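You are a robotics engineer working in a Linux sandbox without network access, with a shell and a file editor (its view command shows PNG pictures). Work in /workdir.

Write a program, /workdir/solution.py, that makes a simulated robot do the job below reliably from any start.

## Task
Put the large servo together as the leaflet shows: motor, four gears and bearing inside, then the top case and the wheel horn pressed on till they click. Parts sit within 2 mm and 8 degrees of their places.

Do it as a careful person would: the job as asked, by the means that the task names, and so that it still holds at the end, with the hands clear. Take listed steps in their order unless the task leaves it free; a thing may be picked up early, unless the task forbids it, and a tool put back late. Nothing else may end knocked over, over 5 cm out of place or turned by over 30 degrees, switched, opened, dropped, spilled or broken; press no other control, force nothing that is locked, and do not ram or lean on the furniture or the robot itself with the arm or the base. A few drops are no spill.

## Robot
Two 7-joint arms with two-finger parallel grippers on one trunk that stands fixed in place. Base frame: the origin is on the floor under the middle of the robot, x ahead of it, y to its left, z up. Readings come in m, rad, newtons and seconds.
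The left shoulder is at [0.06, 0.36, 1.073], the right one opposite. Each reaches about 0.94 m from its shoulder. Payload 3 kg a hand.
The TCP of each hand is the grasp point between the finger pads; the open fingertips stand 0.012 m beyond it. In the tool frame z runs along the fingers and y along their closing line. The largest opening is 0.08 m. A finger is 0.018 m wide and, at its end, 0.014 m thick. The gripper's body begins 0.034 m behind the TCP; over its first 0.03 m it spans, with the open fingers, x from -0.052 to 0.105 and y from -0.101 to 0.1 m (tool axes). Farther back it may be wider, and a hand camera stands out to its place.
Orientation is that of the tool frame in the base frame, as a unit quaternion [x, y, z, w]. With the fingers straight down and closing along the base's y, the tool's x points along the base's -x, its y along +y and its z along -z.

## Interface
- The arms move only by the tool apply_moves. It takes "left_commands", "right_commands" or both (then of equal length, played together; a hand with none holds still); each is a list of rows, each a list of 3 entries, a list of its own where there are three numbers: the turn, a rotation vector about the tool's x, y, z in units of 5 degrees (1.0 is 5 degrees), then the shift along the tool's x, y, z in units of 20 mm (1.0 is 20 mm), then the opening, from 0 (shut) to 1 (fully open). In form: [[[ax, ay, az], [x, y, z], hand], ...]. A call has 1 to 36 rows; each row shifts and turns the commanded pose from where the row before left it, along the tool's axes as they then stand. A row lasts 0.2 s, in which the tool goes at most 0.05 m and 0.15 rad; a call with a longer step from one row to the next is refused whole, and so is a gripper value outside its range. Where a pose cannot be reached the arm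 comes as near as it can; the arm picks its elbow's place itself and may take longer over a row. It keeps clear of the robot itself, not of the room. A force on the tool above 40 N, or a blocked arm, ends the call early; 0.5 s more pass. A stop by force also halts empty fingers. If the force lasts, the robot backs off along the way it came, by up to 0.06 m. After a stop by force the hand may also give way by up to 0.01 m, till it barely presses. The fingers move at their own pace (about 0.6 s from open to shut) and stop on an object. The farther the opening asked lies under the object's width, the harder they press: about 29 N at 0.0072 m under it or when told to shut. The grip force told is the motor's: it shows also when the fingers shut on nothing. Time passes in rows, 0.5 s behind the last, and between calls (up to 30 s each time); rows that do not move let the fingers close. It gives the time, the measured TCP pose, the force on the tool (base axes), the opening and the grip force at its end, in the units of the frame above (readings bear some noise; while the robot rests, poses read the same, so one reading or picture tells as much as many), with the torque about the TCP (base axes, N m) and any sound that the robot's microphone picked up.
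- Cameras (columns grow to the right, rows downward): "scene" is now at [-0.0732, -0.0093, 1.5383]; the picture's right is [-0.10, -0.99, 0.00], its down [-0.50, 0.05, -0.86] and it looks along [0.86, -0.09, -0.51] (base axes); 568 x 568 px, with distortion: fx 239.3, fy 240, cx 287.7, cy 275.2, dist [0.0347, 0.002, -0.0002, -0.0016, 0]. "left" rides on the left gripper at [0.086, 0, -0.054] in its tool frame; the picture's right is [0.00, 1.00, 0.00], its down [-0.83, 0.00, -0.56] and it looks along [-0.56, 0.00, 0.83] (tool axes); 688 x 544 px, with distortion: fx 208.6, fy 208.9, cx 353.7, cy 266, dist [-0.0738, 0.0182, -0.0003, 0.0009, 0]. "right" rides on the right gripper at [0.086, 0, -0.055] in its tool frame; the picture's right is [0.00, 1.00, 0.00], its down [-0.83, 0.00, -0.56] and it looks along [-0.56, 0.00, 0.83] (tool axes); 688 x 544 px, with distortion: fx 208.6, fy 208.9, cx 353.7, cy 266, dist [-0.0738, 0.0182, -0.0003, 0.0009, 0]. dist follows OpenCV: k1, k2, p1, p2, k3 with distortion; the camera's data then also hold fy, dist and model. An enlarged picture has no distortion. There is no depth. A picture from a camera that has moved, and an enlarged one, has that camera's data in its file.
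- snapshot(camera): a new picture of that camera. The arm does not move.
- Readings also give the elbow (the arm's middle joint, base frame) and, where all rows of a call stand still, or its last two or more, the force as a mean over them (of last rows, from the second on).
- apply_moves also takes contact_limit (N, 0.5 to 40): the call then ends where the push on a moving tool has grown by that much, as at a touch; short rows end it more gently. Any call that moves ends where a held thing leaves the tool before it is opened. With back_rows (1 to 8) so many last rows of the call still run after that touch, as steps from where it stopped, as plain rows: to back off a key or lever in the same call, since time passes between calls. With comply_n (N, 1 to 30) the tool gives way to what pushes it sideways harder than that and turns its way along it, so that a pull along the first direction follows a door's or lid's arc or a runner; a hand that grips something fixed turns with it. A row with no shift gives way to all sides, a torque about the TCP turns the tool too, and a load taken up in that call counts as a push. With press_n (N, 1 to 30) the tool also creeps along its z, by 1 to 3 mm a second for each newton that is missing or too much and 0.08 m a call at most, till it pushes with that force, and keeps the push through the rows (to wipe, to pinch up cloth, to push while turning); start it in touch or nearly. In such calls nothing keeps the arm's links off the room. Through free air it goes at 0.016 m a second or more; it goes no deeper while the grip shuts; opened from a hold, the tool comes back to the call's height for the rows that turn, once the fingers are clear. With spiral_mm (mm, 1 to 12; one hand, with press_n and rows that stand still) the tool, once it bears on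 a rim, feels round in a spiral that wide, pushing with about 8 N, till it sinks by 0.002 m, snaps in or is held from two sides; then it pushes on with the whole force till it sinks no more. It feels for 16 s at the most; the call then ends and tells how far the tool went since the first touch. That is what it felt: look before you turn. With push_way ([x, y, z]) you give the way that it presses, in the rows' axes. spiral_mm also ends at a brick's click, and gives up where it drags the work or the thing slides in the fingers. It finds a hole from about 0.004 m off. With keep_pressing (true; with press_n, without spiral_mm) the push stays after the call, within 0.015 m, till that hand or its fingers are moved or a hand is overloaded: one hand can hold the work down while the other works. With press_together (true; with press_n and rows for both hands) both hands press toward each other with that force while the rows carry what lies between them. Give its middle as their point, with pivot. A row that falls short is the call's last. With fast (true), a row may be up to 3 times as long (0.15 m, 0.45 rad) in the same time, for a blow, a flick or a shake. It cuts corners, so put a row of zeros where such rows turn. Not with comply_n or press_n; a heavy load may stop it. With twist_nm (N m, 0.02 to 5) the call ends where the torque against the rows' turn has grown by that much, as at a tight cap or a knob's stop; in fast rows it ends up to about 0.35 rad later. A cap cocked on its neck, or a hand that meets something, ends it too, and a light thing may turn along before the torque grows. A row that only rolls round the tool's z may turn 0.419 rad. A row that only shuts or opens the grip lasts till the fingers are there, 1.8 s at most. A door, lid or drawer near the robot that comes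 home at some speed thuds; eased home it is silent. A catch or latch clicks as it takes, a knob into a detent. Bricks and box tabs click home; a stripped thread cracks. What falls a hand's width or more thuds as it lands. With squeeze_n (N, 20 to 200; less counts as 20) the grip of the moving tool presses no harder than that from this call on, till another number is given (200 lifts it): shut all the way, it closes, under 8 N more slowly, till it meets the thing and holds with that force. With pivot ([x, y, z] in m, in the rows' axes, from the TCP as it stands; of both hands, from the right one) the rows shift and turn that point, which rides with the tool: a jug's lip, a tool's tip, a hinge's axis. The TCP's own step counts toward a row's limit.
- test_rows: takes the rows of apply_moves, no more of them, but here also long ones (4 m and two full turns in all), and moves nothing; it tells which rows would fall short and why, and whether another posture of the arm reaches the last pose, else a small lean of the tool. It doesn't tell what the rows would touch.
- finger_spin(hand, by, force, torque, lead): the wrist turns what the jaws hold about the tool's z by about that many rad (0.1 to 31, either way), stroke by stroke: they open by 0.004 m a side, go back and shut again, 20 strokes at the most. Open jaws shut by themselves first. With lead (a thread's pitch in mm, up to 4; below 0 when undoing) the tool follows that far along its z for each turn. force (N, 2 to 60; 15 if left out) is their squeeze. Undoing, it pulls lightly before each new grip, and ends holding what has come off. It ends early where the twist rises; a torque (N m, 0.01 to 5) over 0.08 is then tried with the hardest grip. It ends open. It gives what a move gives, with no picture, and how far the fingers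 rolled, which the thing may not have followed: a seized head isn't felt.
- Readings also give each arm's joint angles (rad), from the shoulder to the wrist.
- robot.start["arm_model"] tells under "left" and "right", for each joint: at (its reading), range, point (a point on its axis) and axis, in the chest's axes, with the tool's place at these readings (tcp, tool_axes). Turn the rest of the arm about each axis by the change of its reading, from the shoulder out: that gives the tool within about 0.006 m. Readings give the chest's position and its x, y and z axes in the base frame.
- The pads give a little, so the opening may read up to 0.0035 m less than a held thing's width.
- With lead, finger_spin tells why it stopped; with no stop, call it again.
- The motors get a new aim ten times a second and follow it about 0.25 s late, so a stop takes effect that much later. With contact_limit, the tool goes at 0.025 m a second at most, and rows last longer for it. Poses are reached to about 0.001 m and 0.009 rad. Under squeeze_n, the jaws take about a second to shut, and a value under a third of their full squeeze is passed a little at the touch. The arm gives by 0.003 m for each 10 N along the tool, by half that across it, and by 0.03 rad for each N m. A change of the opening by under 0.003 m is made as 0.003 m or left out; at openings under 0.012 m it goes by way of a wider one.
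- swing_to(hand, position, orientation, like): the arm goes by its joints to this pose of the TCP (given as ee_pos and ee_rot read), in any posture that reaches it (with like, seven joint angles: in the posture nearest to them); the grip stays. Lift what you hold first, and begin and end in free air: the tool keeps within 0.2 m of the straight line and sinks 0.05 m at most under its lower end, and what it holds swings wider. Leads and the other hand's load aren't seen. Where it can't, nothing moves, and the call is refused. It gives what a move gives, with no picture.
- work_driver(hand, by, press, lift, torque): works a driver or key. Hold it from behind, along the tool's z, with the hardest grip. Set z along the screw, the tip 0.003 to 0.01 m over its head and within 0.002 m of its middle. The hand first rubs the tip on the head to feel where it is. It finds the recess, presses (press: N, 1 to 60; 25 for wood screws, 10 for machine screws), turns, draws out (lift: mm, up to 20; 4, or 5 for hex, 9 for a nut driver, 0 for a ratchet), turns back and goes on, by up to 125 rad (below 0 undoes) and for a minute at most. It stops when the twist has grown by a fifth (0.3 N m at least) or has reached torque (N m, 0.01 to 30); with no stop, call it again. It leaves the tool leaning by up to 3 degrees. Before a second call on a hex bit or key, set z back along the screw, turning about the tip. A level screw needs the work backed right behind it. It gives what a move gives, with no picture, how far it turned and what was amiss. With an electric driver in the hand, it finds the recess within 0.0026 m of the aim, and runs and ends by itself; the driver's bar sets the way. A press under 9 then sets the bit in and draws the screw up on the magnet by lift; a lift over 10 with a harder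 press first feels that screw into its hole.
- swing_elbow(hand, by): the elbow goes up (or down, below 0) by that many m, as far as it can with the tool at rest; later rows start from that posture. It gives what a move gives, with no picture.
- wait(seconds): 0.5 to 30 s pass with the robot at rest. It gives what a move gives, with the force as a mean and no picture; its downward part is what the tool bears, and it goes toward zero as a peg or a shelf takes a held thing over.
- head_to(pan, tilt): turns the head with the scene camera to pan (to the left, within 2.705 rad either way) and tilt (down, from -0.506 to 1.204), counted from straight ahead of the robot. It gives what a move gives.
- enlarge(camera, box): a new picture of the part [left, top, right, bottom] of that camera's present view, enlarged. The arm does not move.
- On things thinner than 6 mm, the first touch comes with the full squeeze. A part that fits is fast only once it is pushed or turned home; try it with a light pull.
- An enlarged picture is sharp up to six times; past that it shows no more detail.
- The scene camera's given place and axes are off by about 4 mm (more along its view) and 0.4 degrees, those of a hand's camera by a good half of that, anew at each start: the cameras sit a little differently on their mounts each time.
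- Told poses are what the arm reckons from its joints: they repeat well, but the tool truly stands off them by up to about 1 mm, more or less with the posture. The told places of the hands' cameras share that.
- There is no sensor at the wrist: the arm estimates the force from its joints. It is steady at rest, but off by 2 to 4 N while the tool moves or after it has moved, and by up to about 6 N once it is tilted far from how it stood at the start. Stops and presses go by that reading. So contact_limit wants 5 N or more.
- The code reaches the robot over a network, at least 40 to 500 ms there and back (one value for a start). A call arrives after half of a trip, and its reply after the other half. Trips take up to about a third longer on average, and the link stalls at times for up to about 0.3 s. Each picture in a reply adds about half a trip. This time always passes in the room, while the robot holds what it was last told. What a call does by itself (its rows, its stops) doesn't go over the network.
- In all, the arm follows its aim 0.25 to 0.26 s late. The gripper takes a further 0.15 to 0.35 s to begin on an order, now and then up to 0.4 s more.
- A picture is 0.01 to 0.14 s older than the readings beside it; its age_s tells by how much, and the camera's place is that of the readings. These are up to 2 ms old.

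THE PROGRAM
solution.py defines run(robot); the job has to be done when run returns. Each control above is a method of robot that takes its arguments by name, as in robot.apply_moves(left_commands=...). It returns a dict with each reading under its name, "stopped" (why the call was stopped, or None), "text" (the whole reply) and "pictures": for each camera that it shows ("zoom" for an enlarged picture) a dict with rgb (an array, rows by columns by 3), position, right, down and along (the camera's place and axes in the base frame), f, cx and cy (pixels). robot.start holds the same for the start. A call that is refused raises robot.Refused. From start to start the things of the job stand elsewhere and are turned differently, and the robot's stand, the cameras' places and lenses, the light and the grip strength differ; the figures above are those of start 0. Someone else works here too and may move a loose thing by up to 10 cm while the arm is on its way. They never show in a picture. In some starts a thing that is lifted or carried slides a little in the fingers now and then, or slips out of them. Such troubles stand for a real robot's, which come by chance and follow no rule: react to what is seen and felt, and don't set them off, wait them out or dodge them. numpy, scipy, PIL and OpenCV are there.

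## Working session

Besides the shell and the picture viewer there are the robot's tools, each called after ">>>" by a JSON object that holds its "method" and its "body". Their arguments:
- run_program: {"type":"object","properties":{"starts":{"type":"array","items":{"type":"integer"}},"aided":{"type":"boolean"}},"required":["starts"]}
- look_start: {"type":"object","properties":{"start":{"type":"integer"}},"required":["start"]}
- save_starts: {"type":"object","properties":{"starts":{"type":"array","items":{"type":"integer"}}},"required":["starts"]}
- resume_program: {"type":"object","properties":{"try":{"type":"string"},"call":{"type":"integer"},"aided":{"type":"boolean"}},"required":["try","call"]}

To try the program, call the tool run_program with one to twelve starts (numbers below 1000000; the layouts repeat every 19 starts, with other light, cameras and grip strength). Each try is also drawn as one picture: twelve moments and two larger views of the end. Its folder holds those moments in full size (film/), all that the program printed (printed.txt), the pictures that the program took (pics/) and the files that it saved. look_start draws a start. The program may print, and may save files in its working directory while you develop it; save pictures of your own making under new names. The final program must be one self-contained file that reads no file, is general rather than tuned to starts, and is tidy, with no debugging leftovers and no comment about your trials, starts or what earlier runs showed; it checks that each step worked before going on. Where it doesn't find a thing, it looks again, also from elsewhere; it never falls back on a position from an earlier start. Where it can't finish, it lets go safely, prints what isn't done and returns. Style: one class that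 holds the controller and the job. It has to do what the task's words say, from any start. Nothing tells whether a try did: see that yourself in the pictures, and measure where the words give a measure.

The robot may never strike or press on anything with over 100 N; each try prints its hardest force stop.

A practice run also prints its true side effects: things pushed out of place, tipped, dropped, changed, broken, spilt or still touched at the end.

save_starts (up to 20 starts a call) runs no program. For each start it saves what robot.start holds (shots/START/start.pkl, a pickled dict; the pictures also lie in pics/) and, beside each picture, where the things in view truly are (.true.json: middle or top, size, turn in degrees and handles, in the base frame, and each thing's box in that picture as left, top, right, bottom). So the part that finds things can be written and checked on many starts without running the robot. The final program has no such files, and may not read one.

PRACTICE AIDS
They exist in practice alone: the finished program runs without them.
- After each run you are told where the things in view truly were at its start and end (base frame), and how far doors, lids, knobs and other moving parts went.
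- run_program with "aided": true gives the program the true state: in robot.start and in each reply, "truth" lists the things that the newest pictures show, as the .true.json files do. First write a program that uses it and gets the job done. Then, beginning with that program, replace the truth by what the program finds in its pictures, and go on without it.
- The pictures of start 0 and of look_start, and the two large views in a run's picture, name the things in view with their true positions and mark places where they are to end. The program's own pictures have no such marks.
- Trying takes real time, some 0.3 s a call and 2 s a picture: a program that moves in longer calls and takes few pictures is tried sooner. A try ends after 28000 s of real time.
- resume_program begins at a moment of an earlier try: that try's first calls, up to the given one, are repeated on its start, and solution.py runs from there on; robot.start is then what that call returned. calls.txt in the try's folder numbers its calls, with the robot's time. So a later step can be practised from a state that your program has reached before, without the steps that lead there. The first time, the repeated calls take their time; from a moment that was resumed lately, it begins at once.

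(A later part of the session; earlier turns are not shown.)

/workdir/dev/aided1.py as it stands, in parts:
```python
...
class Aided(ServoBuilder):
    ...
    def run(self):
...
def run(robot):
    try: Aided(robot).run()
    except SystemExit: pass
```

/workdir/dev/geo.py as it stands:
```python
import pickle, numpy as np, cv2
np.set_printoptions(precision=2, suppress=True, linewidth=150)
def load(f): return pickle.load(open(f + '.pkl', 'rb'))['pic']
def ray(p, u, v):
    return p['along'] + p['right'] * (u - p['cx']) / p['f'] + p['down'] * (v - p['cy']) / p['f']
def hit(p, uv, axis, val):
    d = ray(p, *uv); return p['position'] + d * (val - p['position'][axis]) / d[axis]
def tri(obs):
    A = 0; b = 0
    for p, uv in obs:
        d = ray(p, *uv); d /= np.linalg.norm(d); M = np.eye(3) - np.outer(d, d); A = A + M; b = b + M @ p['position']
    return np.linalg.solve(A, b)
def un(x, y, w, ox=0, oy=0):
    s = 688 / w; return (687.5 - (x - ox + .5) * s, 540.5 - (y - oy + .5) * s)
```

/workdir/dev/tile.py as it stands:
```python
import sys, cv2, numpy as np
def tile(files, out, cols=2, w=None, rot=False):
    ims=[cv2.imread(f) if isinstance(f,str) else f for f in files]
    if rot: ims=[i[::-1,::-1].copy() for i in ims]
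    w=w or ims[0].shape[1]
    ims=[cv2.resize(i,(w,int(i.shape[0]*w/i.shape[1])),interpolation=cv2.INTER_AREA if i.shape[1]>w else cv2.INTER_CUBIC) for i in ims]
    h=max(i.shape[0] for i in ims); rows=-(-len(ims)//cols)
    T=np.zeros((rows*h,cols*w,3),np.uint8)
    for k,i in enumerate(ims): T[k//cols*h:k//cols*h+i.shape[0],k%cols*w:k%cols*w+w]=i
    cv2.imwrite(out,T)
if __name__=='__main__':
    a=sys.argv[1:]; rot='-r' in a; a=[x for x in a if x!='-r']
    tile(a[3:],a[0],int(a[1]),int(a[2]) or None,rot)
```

View /tmp/a.png

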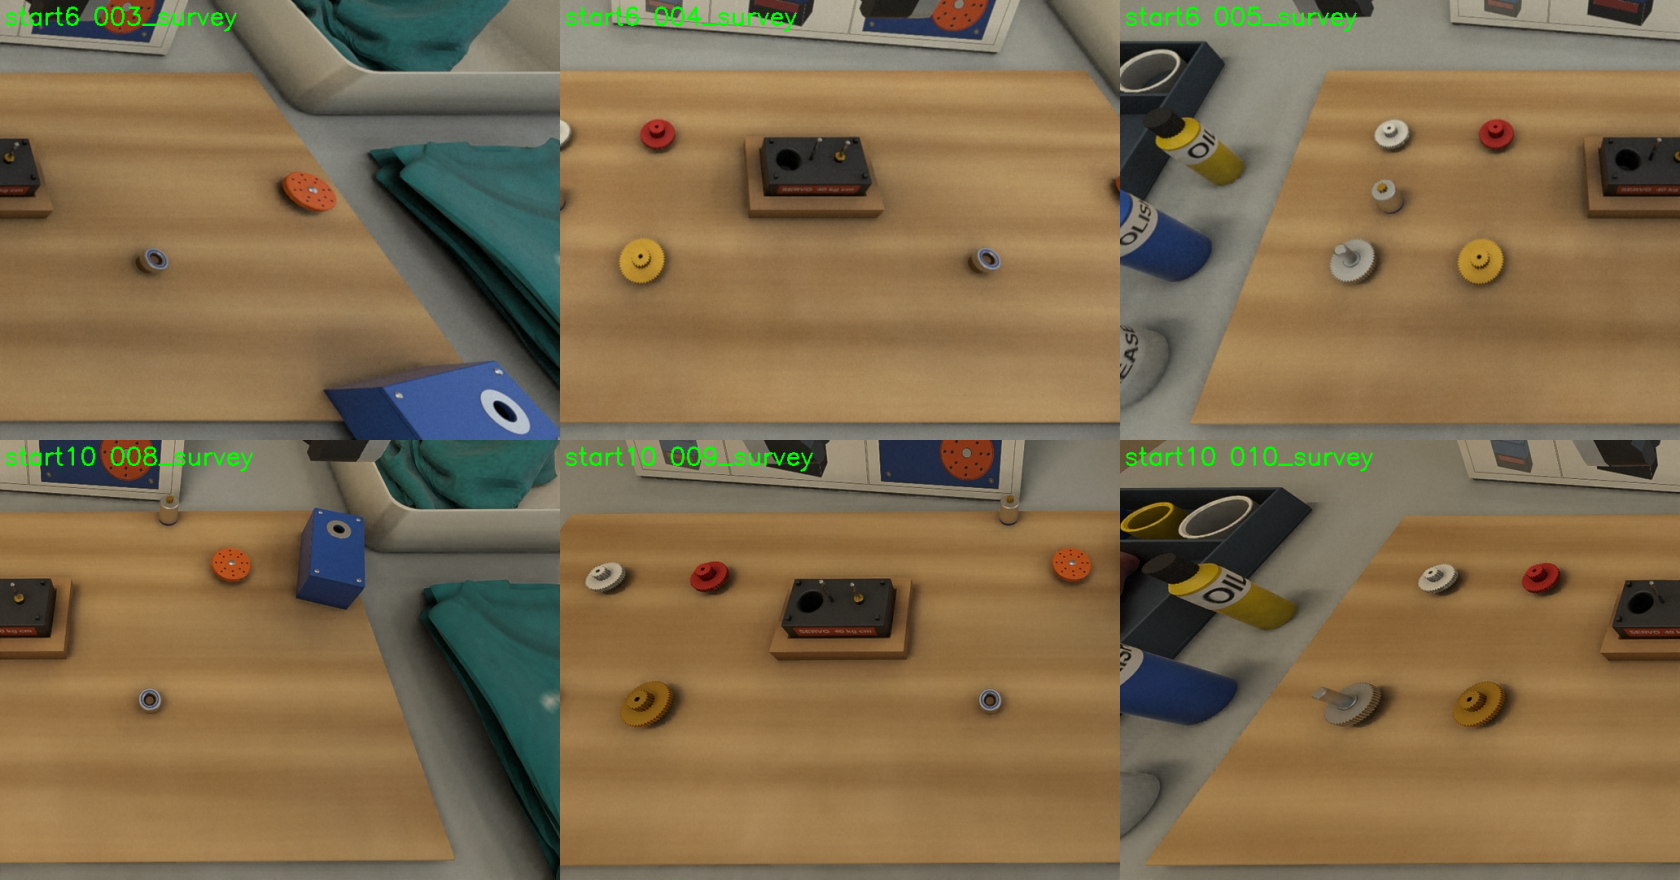

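```bash
cd /workdir; cat > /tmp/m.py <<'E'
import pickle,sys
sys.path.insert(0,'dev')
from geo import *
def tool_ray(f,x,y):
    d=pickle.load(open(f,'rb')); p=d['pic']; R=d['tool'][:3,:3]
    return (p['position']*1000-d['tool'][:3,3])@R, ray(p,*un(x,y,688))@R, d['opening']
for f,oy,pts in [('runs/011_start3/001_fingers30.pkl',0,dict(A=((71,198),(576,199)),B=((160,198),(490,199)),C=((25,309),(621,310)),C2=((56,308),(590,310)),D=((64,451),(582,454)),E=((168,450),(478,453)))),
   ('runs/011_start6/006_fingers30.pkl',541,dict(A=((82,718),(590,721)),B=((171,720),(500,721)),C=((36,828),(634,831)),C2=((62,828),(606,831)),D=((78,973),(595,978)),E=((181,976),(492,977))))]:
  for k,(a,b) in pts.items():
    xx={'A':-8.75,'B':-8.75,'C':8.75,'C2':8.75,'D':7,'E':7}[k]; out=[]
    for q in (a,b):
        o,r,w=tool_ray(f,q[0],q[1]-oy); out.append(o+r*(xx-o[0])/r[0])
    print(k,o,w,(out[0]+out[1])/2,(out[0][1]-out[1][1]-w)/2)
E
python3 /tmp/m.py
cat > dev/vision.py <<'E'
import itertools
from types import SimpleNamespace as Record

import cv2
import numpy as np
from scipy.spatial.transform import Rotation

UP = np.array([0.0, 0.0, 1.0])
# Hues as (log red/green, log blue/green), counted from the hue of the board's wood.
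HUES = {"wood": (0, 0), "grey": (-0.19, 0.31), "brass": (0.06, -0.55), "red": (0.9, 0.24), "orange": (0.42, -0.05), "blue": (-0.55, 0.8), "teal": (-1.1, 0.35)}
PAINTS = ("wood", "grey", "brass", "red", "orange", "blue", "teal", "black")


def frame(position=(0, 0, 0), yaw=0.0, rotation=None):
    pose = np.eye(4)
    pose[:3, :3] = (Rotation.from_euler("z", yaw, degrees=True) if rotation is None else rotation).as_matrix()
    pose[:3, 3] = position
    return pose


def place_points(pose, points):
    return np.asarray(points, float) @ pose[:3, :3].T + pose[:3, 3]


def yaw_of(pose):
    return np.degrees(np.arctan2(pose[1, 0] - pose[0, 1], pose[0, 0] + pose[1, 1]))


def tilt_of(pose):
    return np.degrees(np.arccos(np.clip(pose[2, 2], -1, 1)))


def wrap(angle, period=360.0):
    return (angle + period / 2) % period - period / 2


def unit(vectors):
    return vectors / (np.linalg.norm(vectors, axis=-1, keepdims=True) + 1e-9)


def drum(radius, low, high, paint=None, at=(0, 0), edges="tsb"):
    """An upright cylinder; edges says whether its top rim, sides and bottom rim show as edges."""
    return Record(at=np.array([*at, 0.0]), half=np.zeros(2), radius=radius, low=low, high=high, paint=paint, edges=edges)


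def block(half, low, high, paint=None, at=(0, 0), edges="tsb"):
    return Record(at=np.array([*at, 0.0]), half=np.array(half, float), radius=0.0, low=low, high=high, paint=paint, edges=edges)


def ring(radius, height, at=(0, 0)):
    turn = np.linspace(0, 2 * np.pi, int(max(8, 2.5 * radius)) + 1)
    return np.c_[at[0] + radius * np.cos(turn), at[1] + radius * np.sin(turn), np.full(len(turn), height)]


def strokes(line, length=3.0):
    """Cuts a polyline into short strokes: an array of (start, end) pairs."""
    line = np.asarray(line, float)
    runs = [np.linspace(a, b, int(np.linalg.norm(b - a) / length) + 2) for a, b in zip(line, line[1:])]
    return np.concatenate([np.stack([run[:-1], run[1:]], 1) for run in runs])


def rim(solid, height):
    if solid.radius:
        return ring(solid.radius, height, solid.at[:2])
    return solid.at + np.c_[solid.half * [(1, 1), (-1, 1), (-1, -1), (1, -1), (1, 1)], np.full(5, height)]


def edges_of(solid, eye):
    """The strokes of a solid's edges as seen from eye, hidden ones included."""
    lines = [rim(solid, height) for key, height in (("t", solid.high), ("b", solid.low)) if key in solid.edges]
    if "s" in solid.edges:
        corners = rim(solid, 0)[:4]
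        if solid.radius:
            to_eye = (eye - solid.at)[:2]
            turns = np.arctan2(to_eye[1], to_eye[0]) + np.array([1, -1]) * np.arccos(min(1, solid.radius / np.linalg.norm(to_eye)))
            corners = solid.at + solid.radius * np.c_[np.cos(turns), np.sin(turns), np.zeros(2)]
        lines += [[corner + solid.low * UP, corner + solid.high * UP] for corner in corners]
    return [strokes(line, 3.0 if solid.radius else 5.0) for line in lines]


def sight_blocked(points, eye, solids, shrink=0.25):
    """Which of the points are hidden from eye by the (pose, solid) pairs."""
    hidden = np.zeros(len(points), bool)
    for pose, solid in solids:
        start = (points - pose[:3, 3]) @ pose[:3, :3] - solid.at
        way = (eye - points) @ pose[:3, :3] + 1e-9
        half = solid.half + solid.radius - shrink
        one, other = (np.r_[-half, solid.low + shrink] - start) / way, (np.r_[half, solid.high - shrink] - start) / way
        enter, leave = np.minimum(one, other).max(1), np.maximum(one, other).min(1)
        if solid.radius:
            square = (way[:, :2] ** 2).sum(1)
            middle = -(start * way)[:, :2].sum(1) / square
            chord = np.sqrt(np.maximum(middle ** 2 - ((start[:, :2] ** 2).sum(1) - half[0] ** 2) / square, 0))
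            enter, leave = np.maximum(enter, middle - chord), np.minimum(leave, middle + chord)
        hidden |= np.maximum(enter, 0) < np.minimum(leave, 1)
    return hidden


def solid_distance(points, pose, solid, any_height=False):
    local = (points - pose[:3, 3]) @ pose[:3, :3] - solid.at
    dx, dy = abs(local[..., 0]) - solid.half[0], abs(local[..., 1]) - solid.half[1]
    flat = np.hypot(np.maximum(dx, 0), np.maximum(dy, 0)) + np.minimum(np.maximum(dx, dy), 0) - solid.radius
    if any_height:
        return flat
    tall = np.maximum(solid.low - local[..., 2], local[..., 2] - solid.high)
    return np.hypot(np.maximum(flat, 0), np.maximum(tall, 0)) + np.minimum(np.maximum(flat, tall), 0)


def surface_points(solid, step):
    """Points on a solid's top, bottom and sides."""
    reach = solid.half + solid.radius
    grid = np.array(list(itertools.product(*(np.linspace(-r, r, int(2 * r / step) + 4)[1:-1] for r in reach), [0.0])))
    grid = solid.at + (grid[np.linalg.norm(grid, axis=1) < 0.9 * solid.radius] if solid.radius else grid)
    heights = np.linspace(solid.low, solid.high, int((solid.high - solid.low) / step) + 3)[1:-1]
    return grid + solid.high * UP, grid + solid.low * UP, np.vstack([strokes(rim(solid, height), step).mean(1) for height in heights])


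def shape(solids, lines=(), **more):
    """A thing's looks: its solids, further lines drawn on it, and spots whose paint is known."""
    spots, paints = [np.zeros((0, 3))], []
    for solid in solids:
        if solid.paint:
            top, bottom, side = surface_points(solid, max(2.5, (solid.half + solid.radius).max() / 5))
            spots.append(np.vstack([top, bottom] if solid.paint == "grey" else [top, bottom, side]))
            paints += [PAINTS.index(solid.paint)] * len(spots[-1])
    return Record(solids=solids, marks=[strokes(line) for line in lines], spots=np.vstack(spots), paints=np.array(paints, int), **more)


def make_view(picture, correction, wood, screens=()):
    """An enlarged picture, ready for matching. screens are solids known to stand in the way."""
    light = np.log(picture["rgb"].astype(np.float32) + 8)
    tones = np.dstack([light.mean(2), light[..., 0] - light[..., 1], light[..., 2] - light[..., 1]]) - np.float32(wood)
    return Record(eye=1000 * np.array(picture["position"]) + correction, axes=np.array([picture[key] for key in ("right", "down", "along")]),
                  focal=picture["f"], centre=np.array([picture["cx"], picture["cy"]]), tones=tones, screens=list(screens), cache={})


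def project(view, points):
    local = (points - view.eye) @ view.axes.T
    return view.centre + view.focal * local[..., :2] / np.maximum(local[..., 2:], 1)


def in_picture(view, pixels):
    return ((pixels > 2) & (pixels < np.array(view.tones.shape[1::-1]) - 3)).all(-1)


def sample(image, pixels):
    return cv2.remap(image, np.float32(pixels), None, cv2.INTER_LINEAR, borderMode=cv2.BORDER_REPLICATE)


def blurred(view, sigma):
    if sigma not in view.cache:
        view.cache[sigma] = cv2.GaussianBlur(view.tones, (0, 0), sigma)
    return view.cache[sigma]


def paint_maps(view):
    """For each paint, how much each pixel looks like it."""
    if "paints" not in view.cache:
        tones = blurred(view, 1.0)
        gaps = np.stack([np.hypot(tones[..., 1] - hue[0], tones[..., 2] - hue[1]) for hue in HUES.values()])
        shares = np.exp((gaps.min(0) - gaps) / 0.06)
        shares /= shares.sum(0)
        view.cache["paints"] = np.concatenate([shares, shares[1:2] * np.clip((-0.25 - tones[..., 0]) / 0.25, 0, 1)]).astype(np.float32)
    return view.cache["paints"]


def seen_of(view, thing, pose):
    """The strokes and spots of a thing that show in a view, in the thing's own frame."""
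    eye = place_points(np.linalg.inv(pose), view.eye)
    lines = np.concatenate(thing.marks + [part for solid in thing.solids for part in edges_of(solid, eye)])
    points = place_points(pose, np.vstack([lines.mean(1), thing.spots]))
    shows = ~sight_blocked(points, view.eye, [(pose, solid) for solid in thing.solids] + view.screens)
    inside = in_picture(view, project(view, points))
    keep, count = shows & inside, len(lines)
    return Record(lines=lines[keep[:count]], spots=thing.spots[keep[count:]], paints=thing.paints[keep[count:]])


def likeness(view, seen, poses, softness):
    """For many poses at once: how strong the edges along the seen strokes are, and how well the paints agree."""
    def pixels(points):
        return project(view, np.einsum("mij,nj->mni", poses[:, :3, :3], points, optimize=True) + poses[:, None, :3, 3])

    scale = view.focal / max(20, (poses[:, :3, 3].mean(0) - view.eye) @ view.axes[2])
    sigma = max(1.0, round(2 * softness * scale) / 2)
    start, end = np.float32(pixels(seen.lines[:, 0])), np.float32(pixels(seen.lines[:, 1]))
    way = (end - start).mean(0)
    across = np.float32(unit(way)[:, ::-1] * [sigma, -sigma])
    tones = blurred(view, sigma)
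    step = sum(sample(tones, point + across) - sample(tones, point - across) for point in (start + share * (end - start) for share in (0.17, 0.5, 0.83))) / 3
    strength = np.sqrt(step ** 2 @ np.float32([1, 2, 2]))
    weights = np.minimum(np.linalg.norm(way, axis=1) / scale, 3)
    edges = (strength / (strength + 0.12)) @ weights / weights.sum()
    paints = [sample(paint_maps(view)[paint], pixels(seen.spots[seen.paints == paint])).mean(1) for paint in np.unique(seen.paints)]
    return edges, np.mean(paints, 0) if paints else np.ones(len(poses))


def varied(pose, twists, pivot):
    """The pose shifted (first three columns, mm) and turned about a point of its own (last three, degrees), in base axes."""
    poses = np.tile(pose, (len(twists), 1, 1))
    turns, middle = Rotation.from_rotvec(twists[:, 3:], degrees=True), place_points(pose, pivot)
    poses[:, :3, :3] = turns.as_matrix() @ pose[:3, :3]
    poses[:, :3, 3] = middle + turns.apply(pose[:3, 3] - middle) + twists[:, :3]
    return poses


def scorer(views, thing, pose, softness, paint_weight):
    """A function that rates poses near the given one in all views that show the thing; None if none does."""
    seen = [(view, seen_of(view, thing, pose)) for view in views]
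    seen = [(view, part) for view, part in seen if len(part.lines) >= 6]

    def score(poses):
        marks = [likeness(view, part, poses, softness) for view, part in seen]
        return np.average([edges + paint_weight * paints for edges, paints in marks], 0, [len(part.lines) for _, part in seen])
    return score if seen else None


def settle(views, thing, pose, freedoms, softness=(0.6, 0.25, 0.12), pivot=(0, 0, 0)):
    """Moves the pose along the given freedoms (rows of twists, each one spread long) to where it matches best."""
    random, freedoms = np.random.default_rng(0), np.array(freedoms, float)
    mean, spread = np.zeros(len(freedoms)), np.eye(len(freedoms))
    found = pose
    for soft in softness:
        score = scorer(views, thing, found, soft, 0.5 * soft)
        if score is None:
            return pose
        for _ in range(6):
            trials = mean + random.standard_normal((60 * len(mean), len(mean))) @ spread.T
            marks = score(varied(pose, trials @ freedoms, pivot)) - 0.002 * (trials ** 2).sum(1)
            best = trials[np.argsort(marks)[-8 * len(mean):]]
            away = best - best.mean(0)
            mean, spread = best.mean(0), np.linalg.cholesky(1.5 * away.T @ away / len(best) + 1e-6 * np.eye(len(mean)))
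        found = varied(pose, mean[None] @ freedoms, pivot)[0]
        spread = 2 * spread + 0.1 * np.eye(len(mean))
    return found
E
cat > dev/vt.py <<'E'
import sys,pickle,glob; sys.path.insert(0,'/workdir/dev')
from tile import tile
import numpy as np, cv2
np.set_printoptions(precision=2,suppress=True,linewidth=170)
def draw(V,view,rgb,items,size=440,crop=True):
    im=rgb[...,::-1].astype(float); im=(255*(im/np.percentile(im,99.5)).clip(0,1)**0.8).astype(np.uint8)
    L=[V.project(view,V.place_points(pose,V.seen_of(view,th,pose).lines)) for th,pose in items]
    U=np.vstack(L).reshape(-1,2) if crop else np.array([[0,0],[688,541]])
    if len(U)==0: U=np.array([[0,0],[688,541]])
    m=(U.min(0)+U.max(0))/2; s=size/((U.max(0)-U.min(0)).max()*(1.12 if crop else 1)+6)
    M=np.array([[-s,0,size/2+s*m[0]],[0,-s,size/2+s*m[1]]]); big=cv2.warpAffine(im,M,(size,size),flags=cv2.INTER_CUBIC)
    for k,l in enumerate(L):
        for a,b in l@M[:,:2].T+M[:,2]:
            a,b=a+.25*(b-a),b-.25*(b-a)
            cv2.line(big,tuple(int(x*16) for x in a),tuple(int(x*16) for x in b),[(0,255,0),(255,255,0),(255,0,255)][k%3],1,cv2.LINE_AA,4)
    return big
def label(im,t):
    cv2.putText(im,t,(3,14),0,0.45,(0,0,0),3); cv2.putText(im,t,(3,14),0,0.45,(255,255,255),1); return im
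def load(f): return pickle.load(open(f,'rb'))
E
```

```text
A [ 85.49  -0.63 -54.07] 30.200000000000003 [-8.75  0.91 -3.39] 8.761397609876525
B [ 85.49  -0.63 -54.07] 30.200000000000003 [-8.75  0.77 -3.39] 0.49247154169727736
C [ 85.49  -0.63 -54.07] 30.200000000000003 [ 8.75  0.79 -3.34] 10.158962682678617
C2 [ 85.49  -0.63 -54.07] 30.200000000000003 [ 8.75  0.78 -3.38] 7.520275946157348
D [ 85.49  -0.63 -54.07] 30.200000000000003 [ 7.    1.02 13.63] 10.729055760424952
E [ 85.49  -0.63 -54.07] 30.200000000000003 [ 7.    1.05 13.5 ] 0.3401809687461572
A [ 86.2    0.43 -54.5 ] 30.3 [-8.75  1.21 -5.6 ] 8.610574903207903
B [ 86.2    0.43 -54.5 ] 30.3 [-8.75  1.27 -5.51] 0.25104299697238197
C [ 86.2    0.43 -54.5 ] 30.3 [ 8.75  1.19 -5.5 ] 9.90979647278685
C2 [ 86.2    0.43 -54.5 ] 30.3 [ 8.75  1.28 -5.5 ] 7.646800311959984
D [ 86.2    0.43 -54.5 ] 30.3 [ 7.    1.13 11.24] 10.331681215071908
E [ 86.2    0.43 -54.5 ] 30.3 [ 7.    1.18 11.36] 0.19481686054556135
```

```bash
cd /workdir; ls; ls dev; wc -l dev/*.py; cat dev/core1.py
```

```text
dev
pics
runs
shots
solution.py
start0
tab.py
aided1.py
base.py
core1.py
e1.py
fit0.py
geo.py
show.py
tile.py
vision.py
vt.py
  104 dev/aided1.py
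   60 dev/base.py
  240 dev/core1.py
   44 dev/e1.py
   15 dev/fit0.py
   14 dev/geo.py
    8 dev/show.py
   13 dev/tile.py
  234 dev/vision.py
   19 dev/vt.py
  751 total
import itertools
from types import SimpleNamespace as Record

import cv2
import numpy as np
from scipy.spatial.transform import Rotation

UP = np.array([0.0, 0.0, 1.0])
ARMS = ("left", "right")
SIDE = {"left": 1, "right": -1}
BOARD_Z = -34.0

PARTS = {
    "motor": Record(seat=(21.5, -26), solids=[(0, 0, 9, 0, 25), (0, 0, 3.6, 25, 30)], width=18, tip=17, entry=0, let_go=15, period=0),
    "nylon gear": Record(seat=(4, 0), solids=[(0, 0, 14.2, 0, 4), (0, 0, 5.8, 4, 11)], width=10, tip=4.7, entry=28, let_go=0, period=0),
    "brass gear": Record(seat=(-17, 5), solids=[(0, 0, 16, 0, 4), (0, 0, 6.7, 4, 12)], width=12, tip=4.7, entry=24, let_go=0, period=0),
    "alloy gear": Record(seat=(4, 11), solids=[(0, 0, 15.2, 0, 4), (0, 0, 6.7, 4, 13)], width=12, tip=4.7, entry=28, let_go=0, period=0),
    "output gear": Record(seat=(-17, 17), solids=[(0, 0, 15.2, 0, 6), (0, 0, 4, 6, 28)], width=8, tip=12, entry=24, let_go=0, period=0),
    "bearing": Record(seat=(-17, 24), solids=[(0, 0, 7.8, 0, 7)], width=15.5, tip=0.5, entry=45, let_go=0, period=0),
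    "top case": Record(seat=(0, 0), solids=[(21, 38, 0, 0, 35)], width=42, tip=16, entry=5, let_go=0, period=360),
    "horn": Record(seat=(-17, 37), solids=[(0, 0, 7.5, 0, 8), (0, 0, 17, 8, 13)], width=34, tip=3, entry=45, let_go=0, period=45),
}
CASE_SOLIDS = [((0, 0), (21, 38, 0, -34, 0)), ((0, 0), (31, 48, 0, -34, -18)), ((0, 4), (0, 0, 1.5, 0, 28)), ((0, -17), (0, 0, 1.5, 0, 24))] + \
    [((x, y), (1.5, 1.5, 0, 0, 5)) for x in (-15, 15) for y in (-33, 33)]


def frame(position=(0, 0, 0), yaw=0.0, rotation=None):
    pose = np.eye(4)
    pose[:3, :3] = (Rotation.from_euler("z", yaw, degrees=True) if rotation is None else rotation).as_matrix()
    pose[:3, 3] = position
    return pose


def place_points(pose, points):
    return np.asarray(points, float) @ pose[:3, :3].T + pose[:3, 3]


def yaw_of(pose):
    return np.degrees(np.arctan2(pose[1, 0] - pose[0, 1], pose[0, 0] + pose[1, 1]))


def wrap(angle, period=360.0):
    return (angle + period / 2) % period - period / 2


def tool_frame(stance):
    """A stance is (x, y, z, yaw, pitch); a negative pitch lowers the camera side."""
    return frame(stance[:3], rotation=Rotation.from_euler("ZY", [stance[3], 180 + stance[4]], degrees=True))


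def box_points(xs, ys, zs, step):
    axes = [np.linspace(a, b, int(abs(b - a) / step) + 2) for a, b in (xs, ys, zs)]
    grid = np.array(list(itertools.product(*axes)))
    return grid[(grid[:, 2] == zs[1]) | np.isin(grid[:, 0], xs)]


def hand_points(opening):
    half = opening / 2
    finger = np.vstack([box_points((-9, 9), (half, half + 14), (-6, 12), 4),
                        box_points((-10, 10), (half + 8, half + 27), (-36, -8), 7)])
    return np.vstack([finger, finger * [1, -1, 1], box_points((-24, 24), (-101, 101), (-60, -35), 14),
                      box_points((-52, -24), (-35, 35), (-75, -36), 14), box_points((68, 102), (-20, 20), (-70, -43), 14)])


def solid_distance(points, pose, solid):
    a, b, r, low, high = solid
    local = (points - pose[:3, 3]) @ pose[:3, :3]
    dx, dy = abs(local[..., 0]) - a, abs(local[..., 1]) - b
    flat = np.hypot(np.maximum(dx, 0), np.maximum(dy, 0)) + np.minimum(np.maximum(dx, dy), 0) - r
    tall = np.maximum(low - local[..., 2], local[..., 2] - high)
    return np.hypot(np.maximum(flat, 0), np.maximum(tall, 0)) + np.minimum(np.maximum(flat, tall), 0)


class ServoBuilder:
    def __init__(self, robot):
        self.robot = robot
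        self.reading = robot.start
        self.stance = {arm: self.measured_stance(arm, 0.0) for arm in ARMS}
        self.aim = {arm: self.tool(arm) for arm in ARMS}
        self.opening = {arm: 80.0 for arm in ARMS}
        chest = np.array(robot.start["chest position"])
        self.shoulder = {arm: 1000 * (chest + robot.start["arm_model"][arm]["point"][0]) for arm in ARMS}
        self.case = None
        self.loose = {}
        self.fitted = []
        self.heard = ""

    def tool(self, arm):
        return frame(1000 * np.array(self.reading[arm + "_ee_pos"]), rotation=Rotation.from_quat(self.reading[arm + "_ee_rot"]))

    def measured_stance(self, arm, yaw_near):
        pose = self.tool(arm)
        yaw = np.degrees(np.arctan2(-pose[0, 1], pose[1, 1]))
        return np.r_[pose[:3, 3], yaw_near + wrap(yaw - yaw_near), np.degrees(np.arcsin(pose[2, 0]))]

    def rows(self, arm, stances, step, turn):
        rows, pose, last = [], self.aim[arm], self.stance[arm]
        for goal in stances:
            count = int(max(np.linalg.norm(goal[:3] - last[:3]) / step, np.linalg.norm(goal[3:] - last[3:]) / turn)) + 1
            for share in np.arange(1, count + 1) / count:
                following = tool_frame(last + (goal - last) * share)
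                delta = np.linalg.inv(pose) @ following
                rows.append([(Rotation.from_matrix(delta[:3, :3]).as_rotvec(degrees=True) / 5).tolist(), (delta[:3, 3] / 20).tolist(), self.opening[arm] / 80])
                pose = following
            last = goal
        return rows

    def move(self, arm, *stances, step=35.0, turn=7.0, rest=0, **options):
        rows = self.rows(arm, stances, step, turn) + [[[0, 0, 0], [0, 0, 0], self.opening[arm] / 80]] * rest
        for first in range(0, len(rows), 36):
            self.reading = self.robot.apply_moves(**{arm + "_commands": rows[first:first + 36]}, **options)
            self.heard += " ".join(line for line in self.reading["text"].splitlines() if line.startswith("heard"))
            if self.reading["stopped"] or "out of reach" in self.reading["text"]:
                self.stance[arm], self.aim[arm] = self.measured_stance(arm, self.yaw_from_joints(arm)), self.tool(arm)
                return False
        if stances:
            self.stance[arm], self.aim[arm] = np.array(stances[-1]), tool_frame(stances[-1])
        return True

    def azimuth(self, arm, point):
        return np.degrees(np.arctan2(point[1] - self.shoulder[arm][1], point[0] - self.shoulder[arm][0]))

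    def yaw_from_joints(self, arm):
        return self.azimuth(arm, self.tool(arm)[:3, 3]) + SIDE[arm] * np.degrees(self.reading[arm + "_joint angles"][6])

    def grip(self, arm, opening):
        self.opening[arm] = float(np.clip(opening, 0, 80))
        self.move(arm, rest=3)
        return 1000 * self.reading[arm + "_opening"]

    def raised(self, stance, by):
        return stance + [0, 0, by, 0, 0]

    def travel(self, arm, goal, height, **options):
        here, top = self.stance[arm].copy(), goal.copy()
        here[2], top[2] = max(here[2], height), max(goal[2], height)
        return self.move(arm, here, top, goal, **options)

    def park(self, arm):
        goal = np.r_[self.shoulder[arm] + [420, 40 * SIDE[arm], -30], 0, 0]
        if np.linalg.norm(self.stance[arm] - goal) > 10:
            self.travel(arm, goal, 940)

    def seat(self, name):
        along, height = PARTS[name].seat
        return self.case @ frame((0, along, height))

    def obstacles(self, without=None):
        solids = [(self.case @ frame((*at, 0)), solid) for at, solid in CASE_SOLIDS]
        poses = {**self.loose, **{name: self.seat(name) for name in self.fitted}}
        return solids + [(pose, solid) for name, pose in poses.items() if name != without for solid in PARTS[name].solids]

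    def stretch(self, arm, stance):
        """Distance from shoulder to wrist."""
        pose = tool_frame(stance)
        reach = pose[:3, 3] - self.shoulder[arm]
        along = reach @ pose[:3, 2]
        return np.hypot(np.sqrt(reach @ reach - along ** 2) - 88, along - 207)

    def grasp_stance(self, name, pose, yaw, pitch):
        lean = np.radians(pitch)
        stance = np.r_[pose[:3, 3], yaw, pitch]
        stance[:2] -= 3 * tool_frame(stance)[:2, 2]
        stance[2] += PARTS[name].tip + 12 * np.cos(lean) + 9 * abs(np.sin(lean))
        return stance

    def stance_cost(self, arm, stance, points, solids):
        twist = SIDE[arm] * (stance[3] - self.azimuth(arm, stance))
        stretch = max(self.stretch(arm, stance), self.stretch(arm, self.raised(stance, 60)))
        if stretch > 712 or not -195 < twist < 100:
            return np.inf
        points = place_points(tool_frame(stance), points)
        points = points[points[:, 2] < self.case[2, 3] + 70]
        gap = min(solid_distance(points, pose, solid).min() for pose, solid in solids)
        local = place_points(np.linalg.inv(self.case), points)
        if gap < 1.5 or local[:, 2].min() < BOARD_Z + 1:
            return np.inf
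        overhang = max(0, abs(local[:, 1]).max() - 310)
        return max(0, stretch - 690) * 0.5 + max(0, 6 - gap) * 2 + overhang * 0.08 + abs(twist) * 0.02

    def plan(self, name, source, target, drop=0.0):
        part, solids, best = PARTS[name], self.obstacles(name), None
        opened, loosened = hand_points(part.width + 16), hand_points(part.width + 6)
        turn = yaw_of(target) - yaw_of(source)
        if part.period == 360:
            yaws = yaw_of(source) + np.arange(-450, 451, 180)
        else:
            yaws = np.arange(-225, 226, 15 if part.period else 10.0)
        for arm, pitch in itertools.product(ARMS, (-8, -14, -20, -27, -34, 20, 28, 36, 44)):
            lean_cost = abs(pitch) * 0.2 + 5 * (pitch > 0)
            if best and lean_cost > best.cost:
                continue
            picks = [self.grasp_stance(name, source, yaw, pitch) for yaw in yaws]
            pick_costs = np.array([self.stance_cost(arm, stance, opened, solids) for stance in picks])
            if not np.isfinite(pick_costs).any():
                continue
            puts = [self.grasp_stance(name, target, yaw + turn * bool(part.period), pitch) for yaw in yaws]
            put_costs = np.array([self.stance_cost(arm, self.raised(stance, drop), loosened, solids) for stance in puts])
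            costs = lean_cost + pick_costs[:, None] + put_costs + 0.01 * abs(yaws[:, None] - yaws - turn * bool(part.period))
            if part.period:
                costs[abs(wrap(yaws[:, None] - yaws, part.period)) > 1] = np.inf
            i, j = np.unravel_index(costs.argmin(), costs.shape)
            if costs[i, j] < (best.cost if best else np.inf):
                best = Record(cost=costs[i, j], arm=arm, pick=picks[i], put=puts[j])
        return best

    def plan_by_way_of_board(self, name):
        source, part = self.loose[name], PARTS[name]
        solids = self.obstacles(name)
        spots = [place_points(self.case, (x, y, BOARD_Z)) for x in range(-130, 61, 30) for y in range(-240, 241, 40)]
        spots = [spot for spot in spots if min(solid_distance(spot + 12 * UP, pose, solid) for pose, solid in solids) > part.width + 15]
        spots.sort(key=lambda spot: np.linalg.norm(spot - source[:3, 3]) + np.linalg.norm(spot - self.case[:3, 3]) + spot[0])
        for spot in spots[:25]:
            for yaw in (-45, 0, -90) if part.period == 360 else (yaw_of(source),):
                target = frame(spot, yaw_of(self.case) + yaw)
                onward = self.plan(name, target, self.seat(name), part.let_go)
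                plan = onward and onward.cost < 18 and self.plan(name, source, target)
                if plan:
                    return plan, target
        return None, None

    def carry_path(self, arm, name, hold, goal, margin=10.0):
        """Stances from here to over the goal, rising as soon as something on the way asks for it."""
        here, solids = self.stance[arm], self.obstacles(name)
        load = np.vstack([box_points((-a - r, a + r), (-b - r, b + r), (high, low), 8) for a, b, r, low, high in PARTS[name].solids])
        points = np.vstack([hand_points(PARTS[name].width), place_points(hold, load)])
        count = int(max(np.linalg.norm(goal[:2] - here[:2]) / 15, np.linalg.norm(goal[3:] - here[3:]) / 5)) + 2
        path = np.linspace(here, goal, count)
        path[:, 2] = here[2]
        rise = np.full(count, 12.0)
        for index, stance in enumerate(path):
            world = place_points(tool_frame(stance), points)
            rise[index] = max(rise[index], self.case[2, 3] + BOARD_Z + margin - world[:, 2].min())
            for pose, (a, b, r, low, high) in solids:
                near = solid_distance(world, pose, (a, b, r, -500, 500)) < margin
                if near.any():
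                    rise[index] = max(rise[index], pose[2, 3] + high + margin - world[near, 2].min())
        path[:, 2] += np.maximum.accumulate(np.r_[rise[1:], rise[-1]])
        path[-1, 2] = max(path[-1, 2], goal[2])
        return path
```

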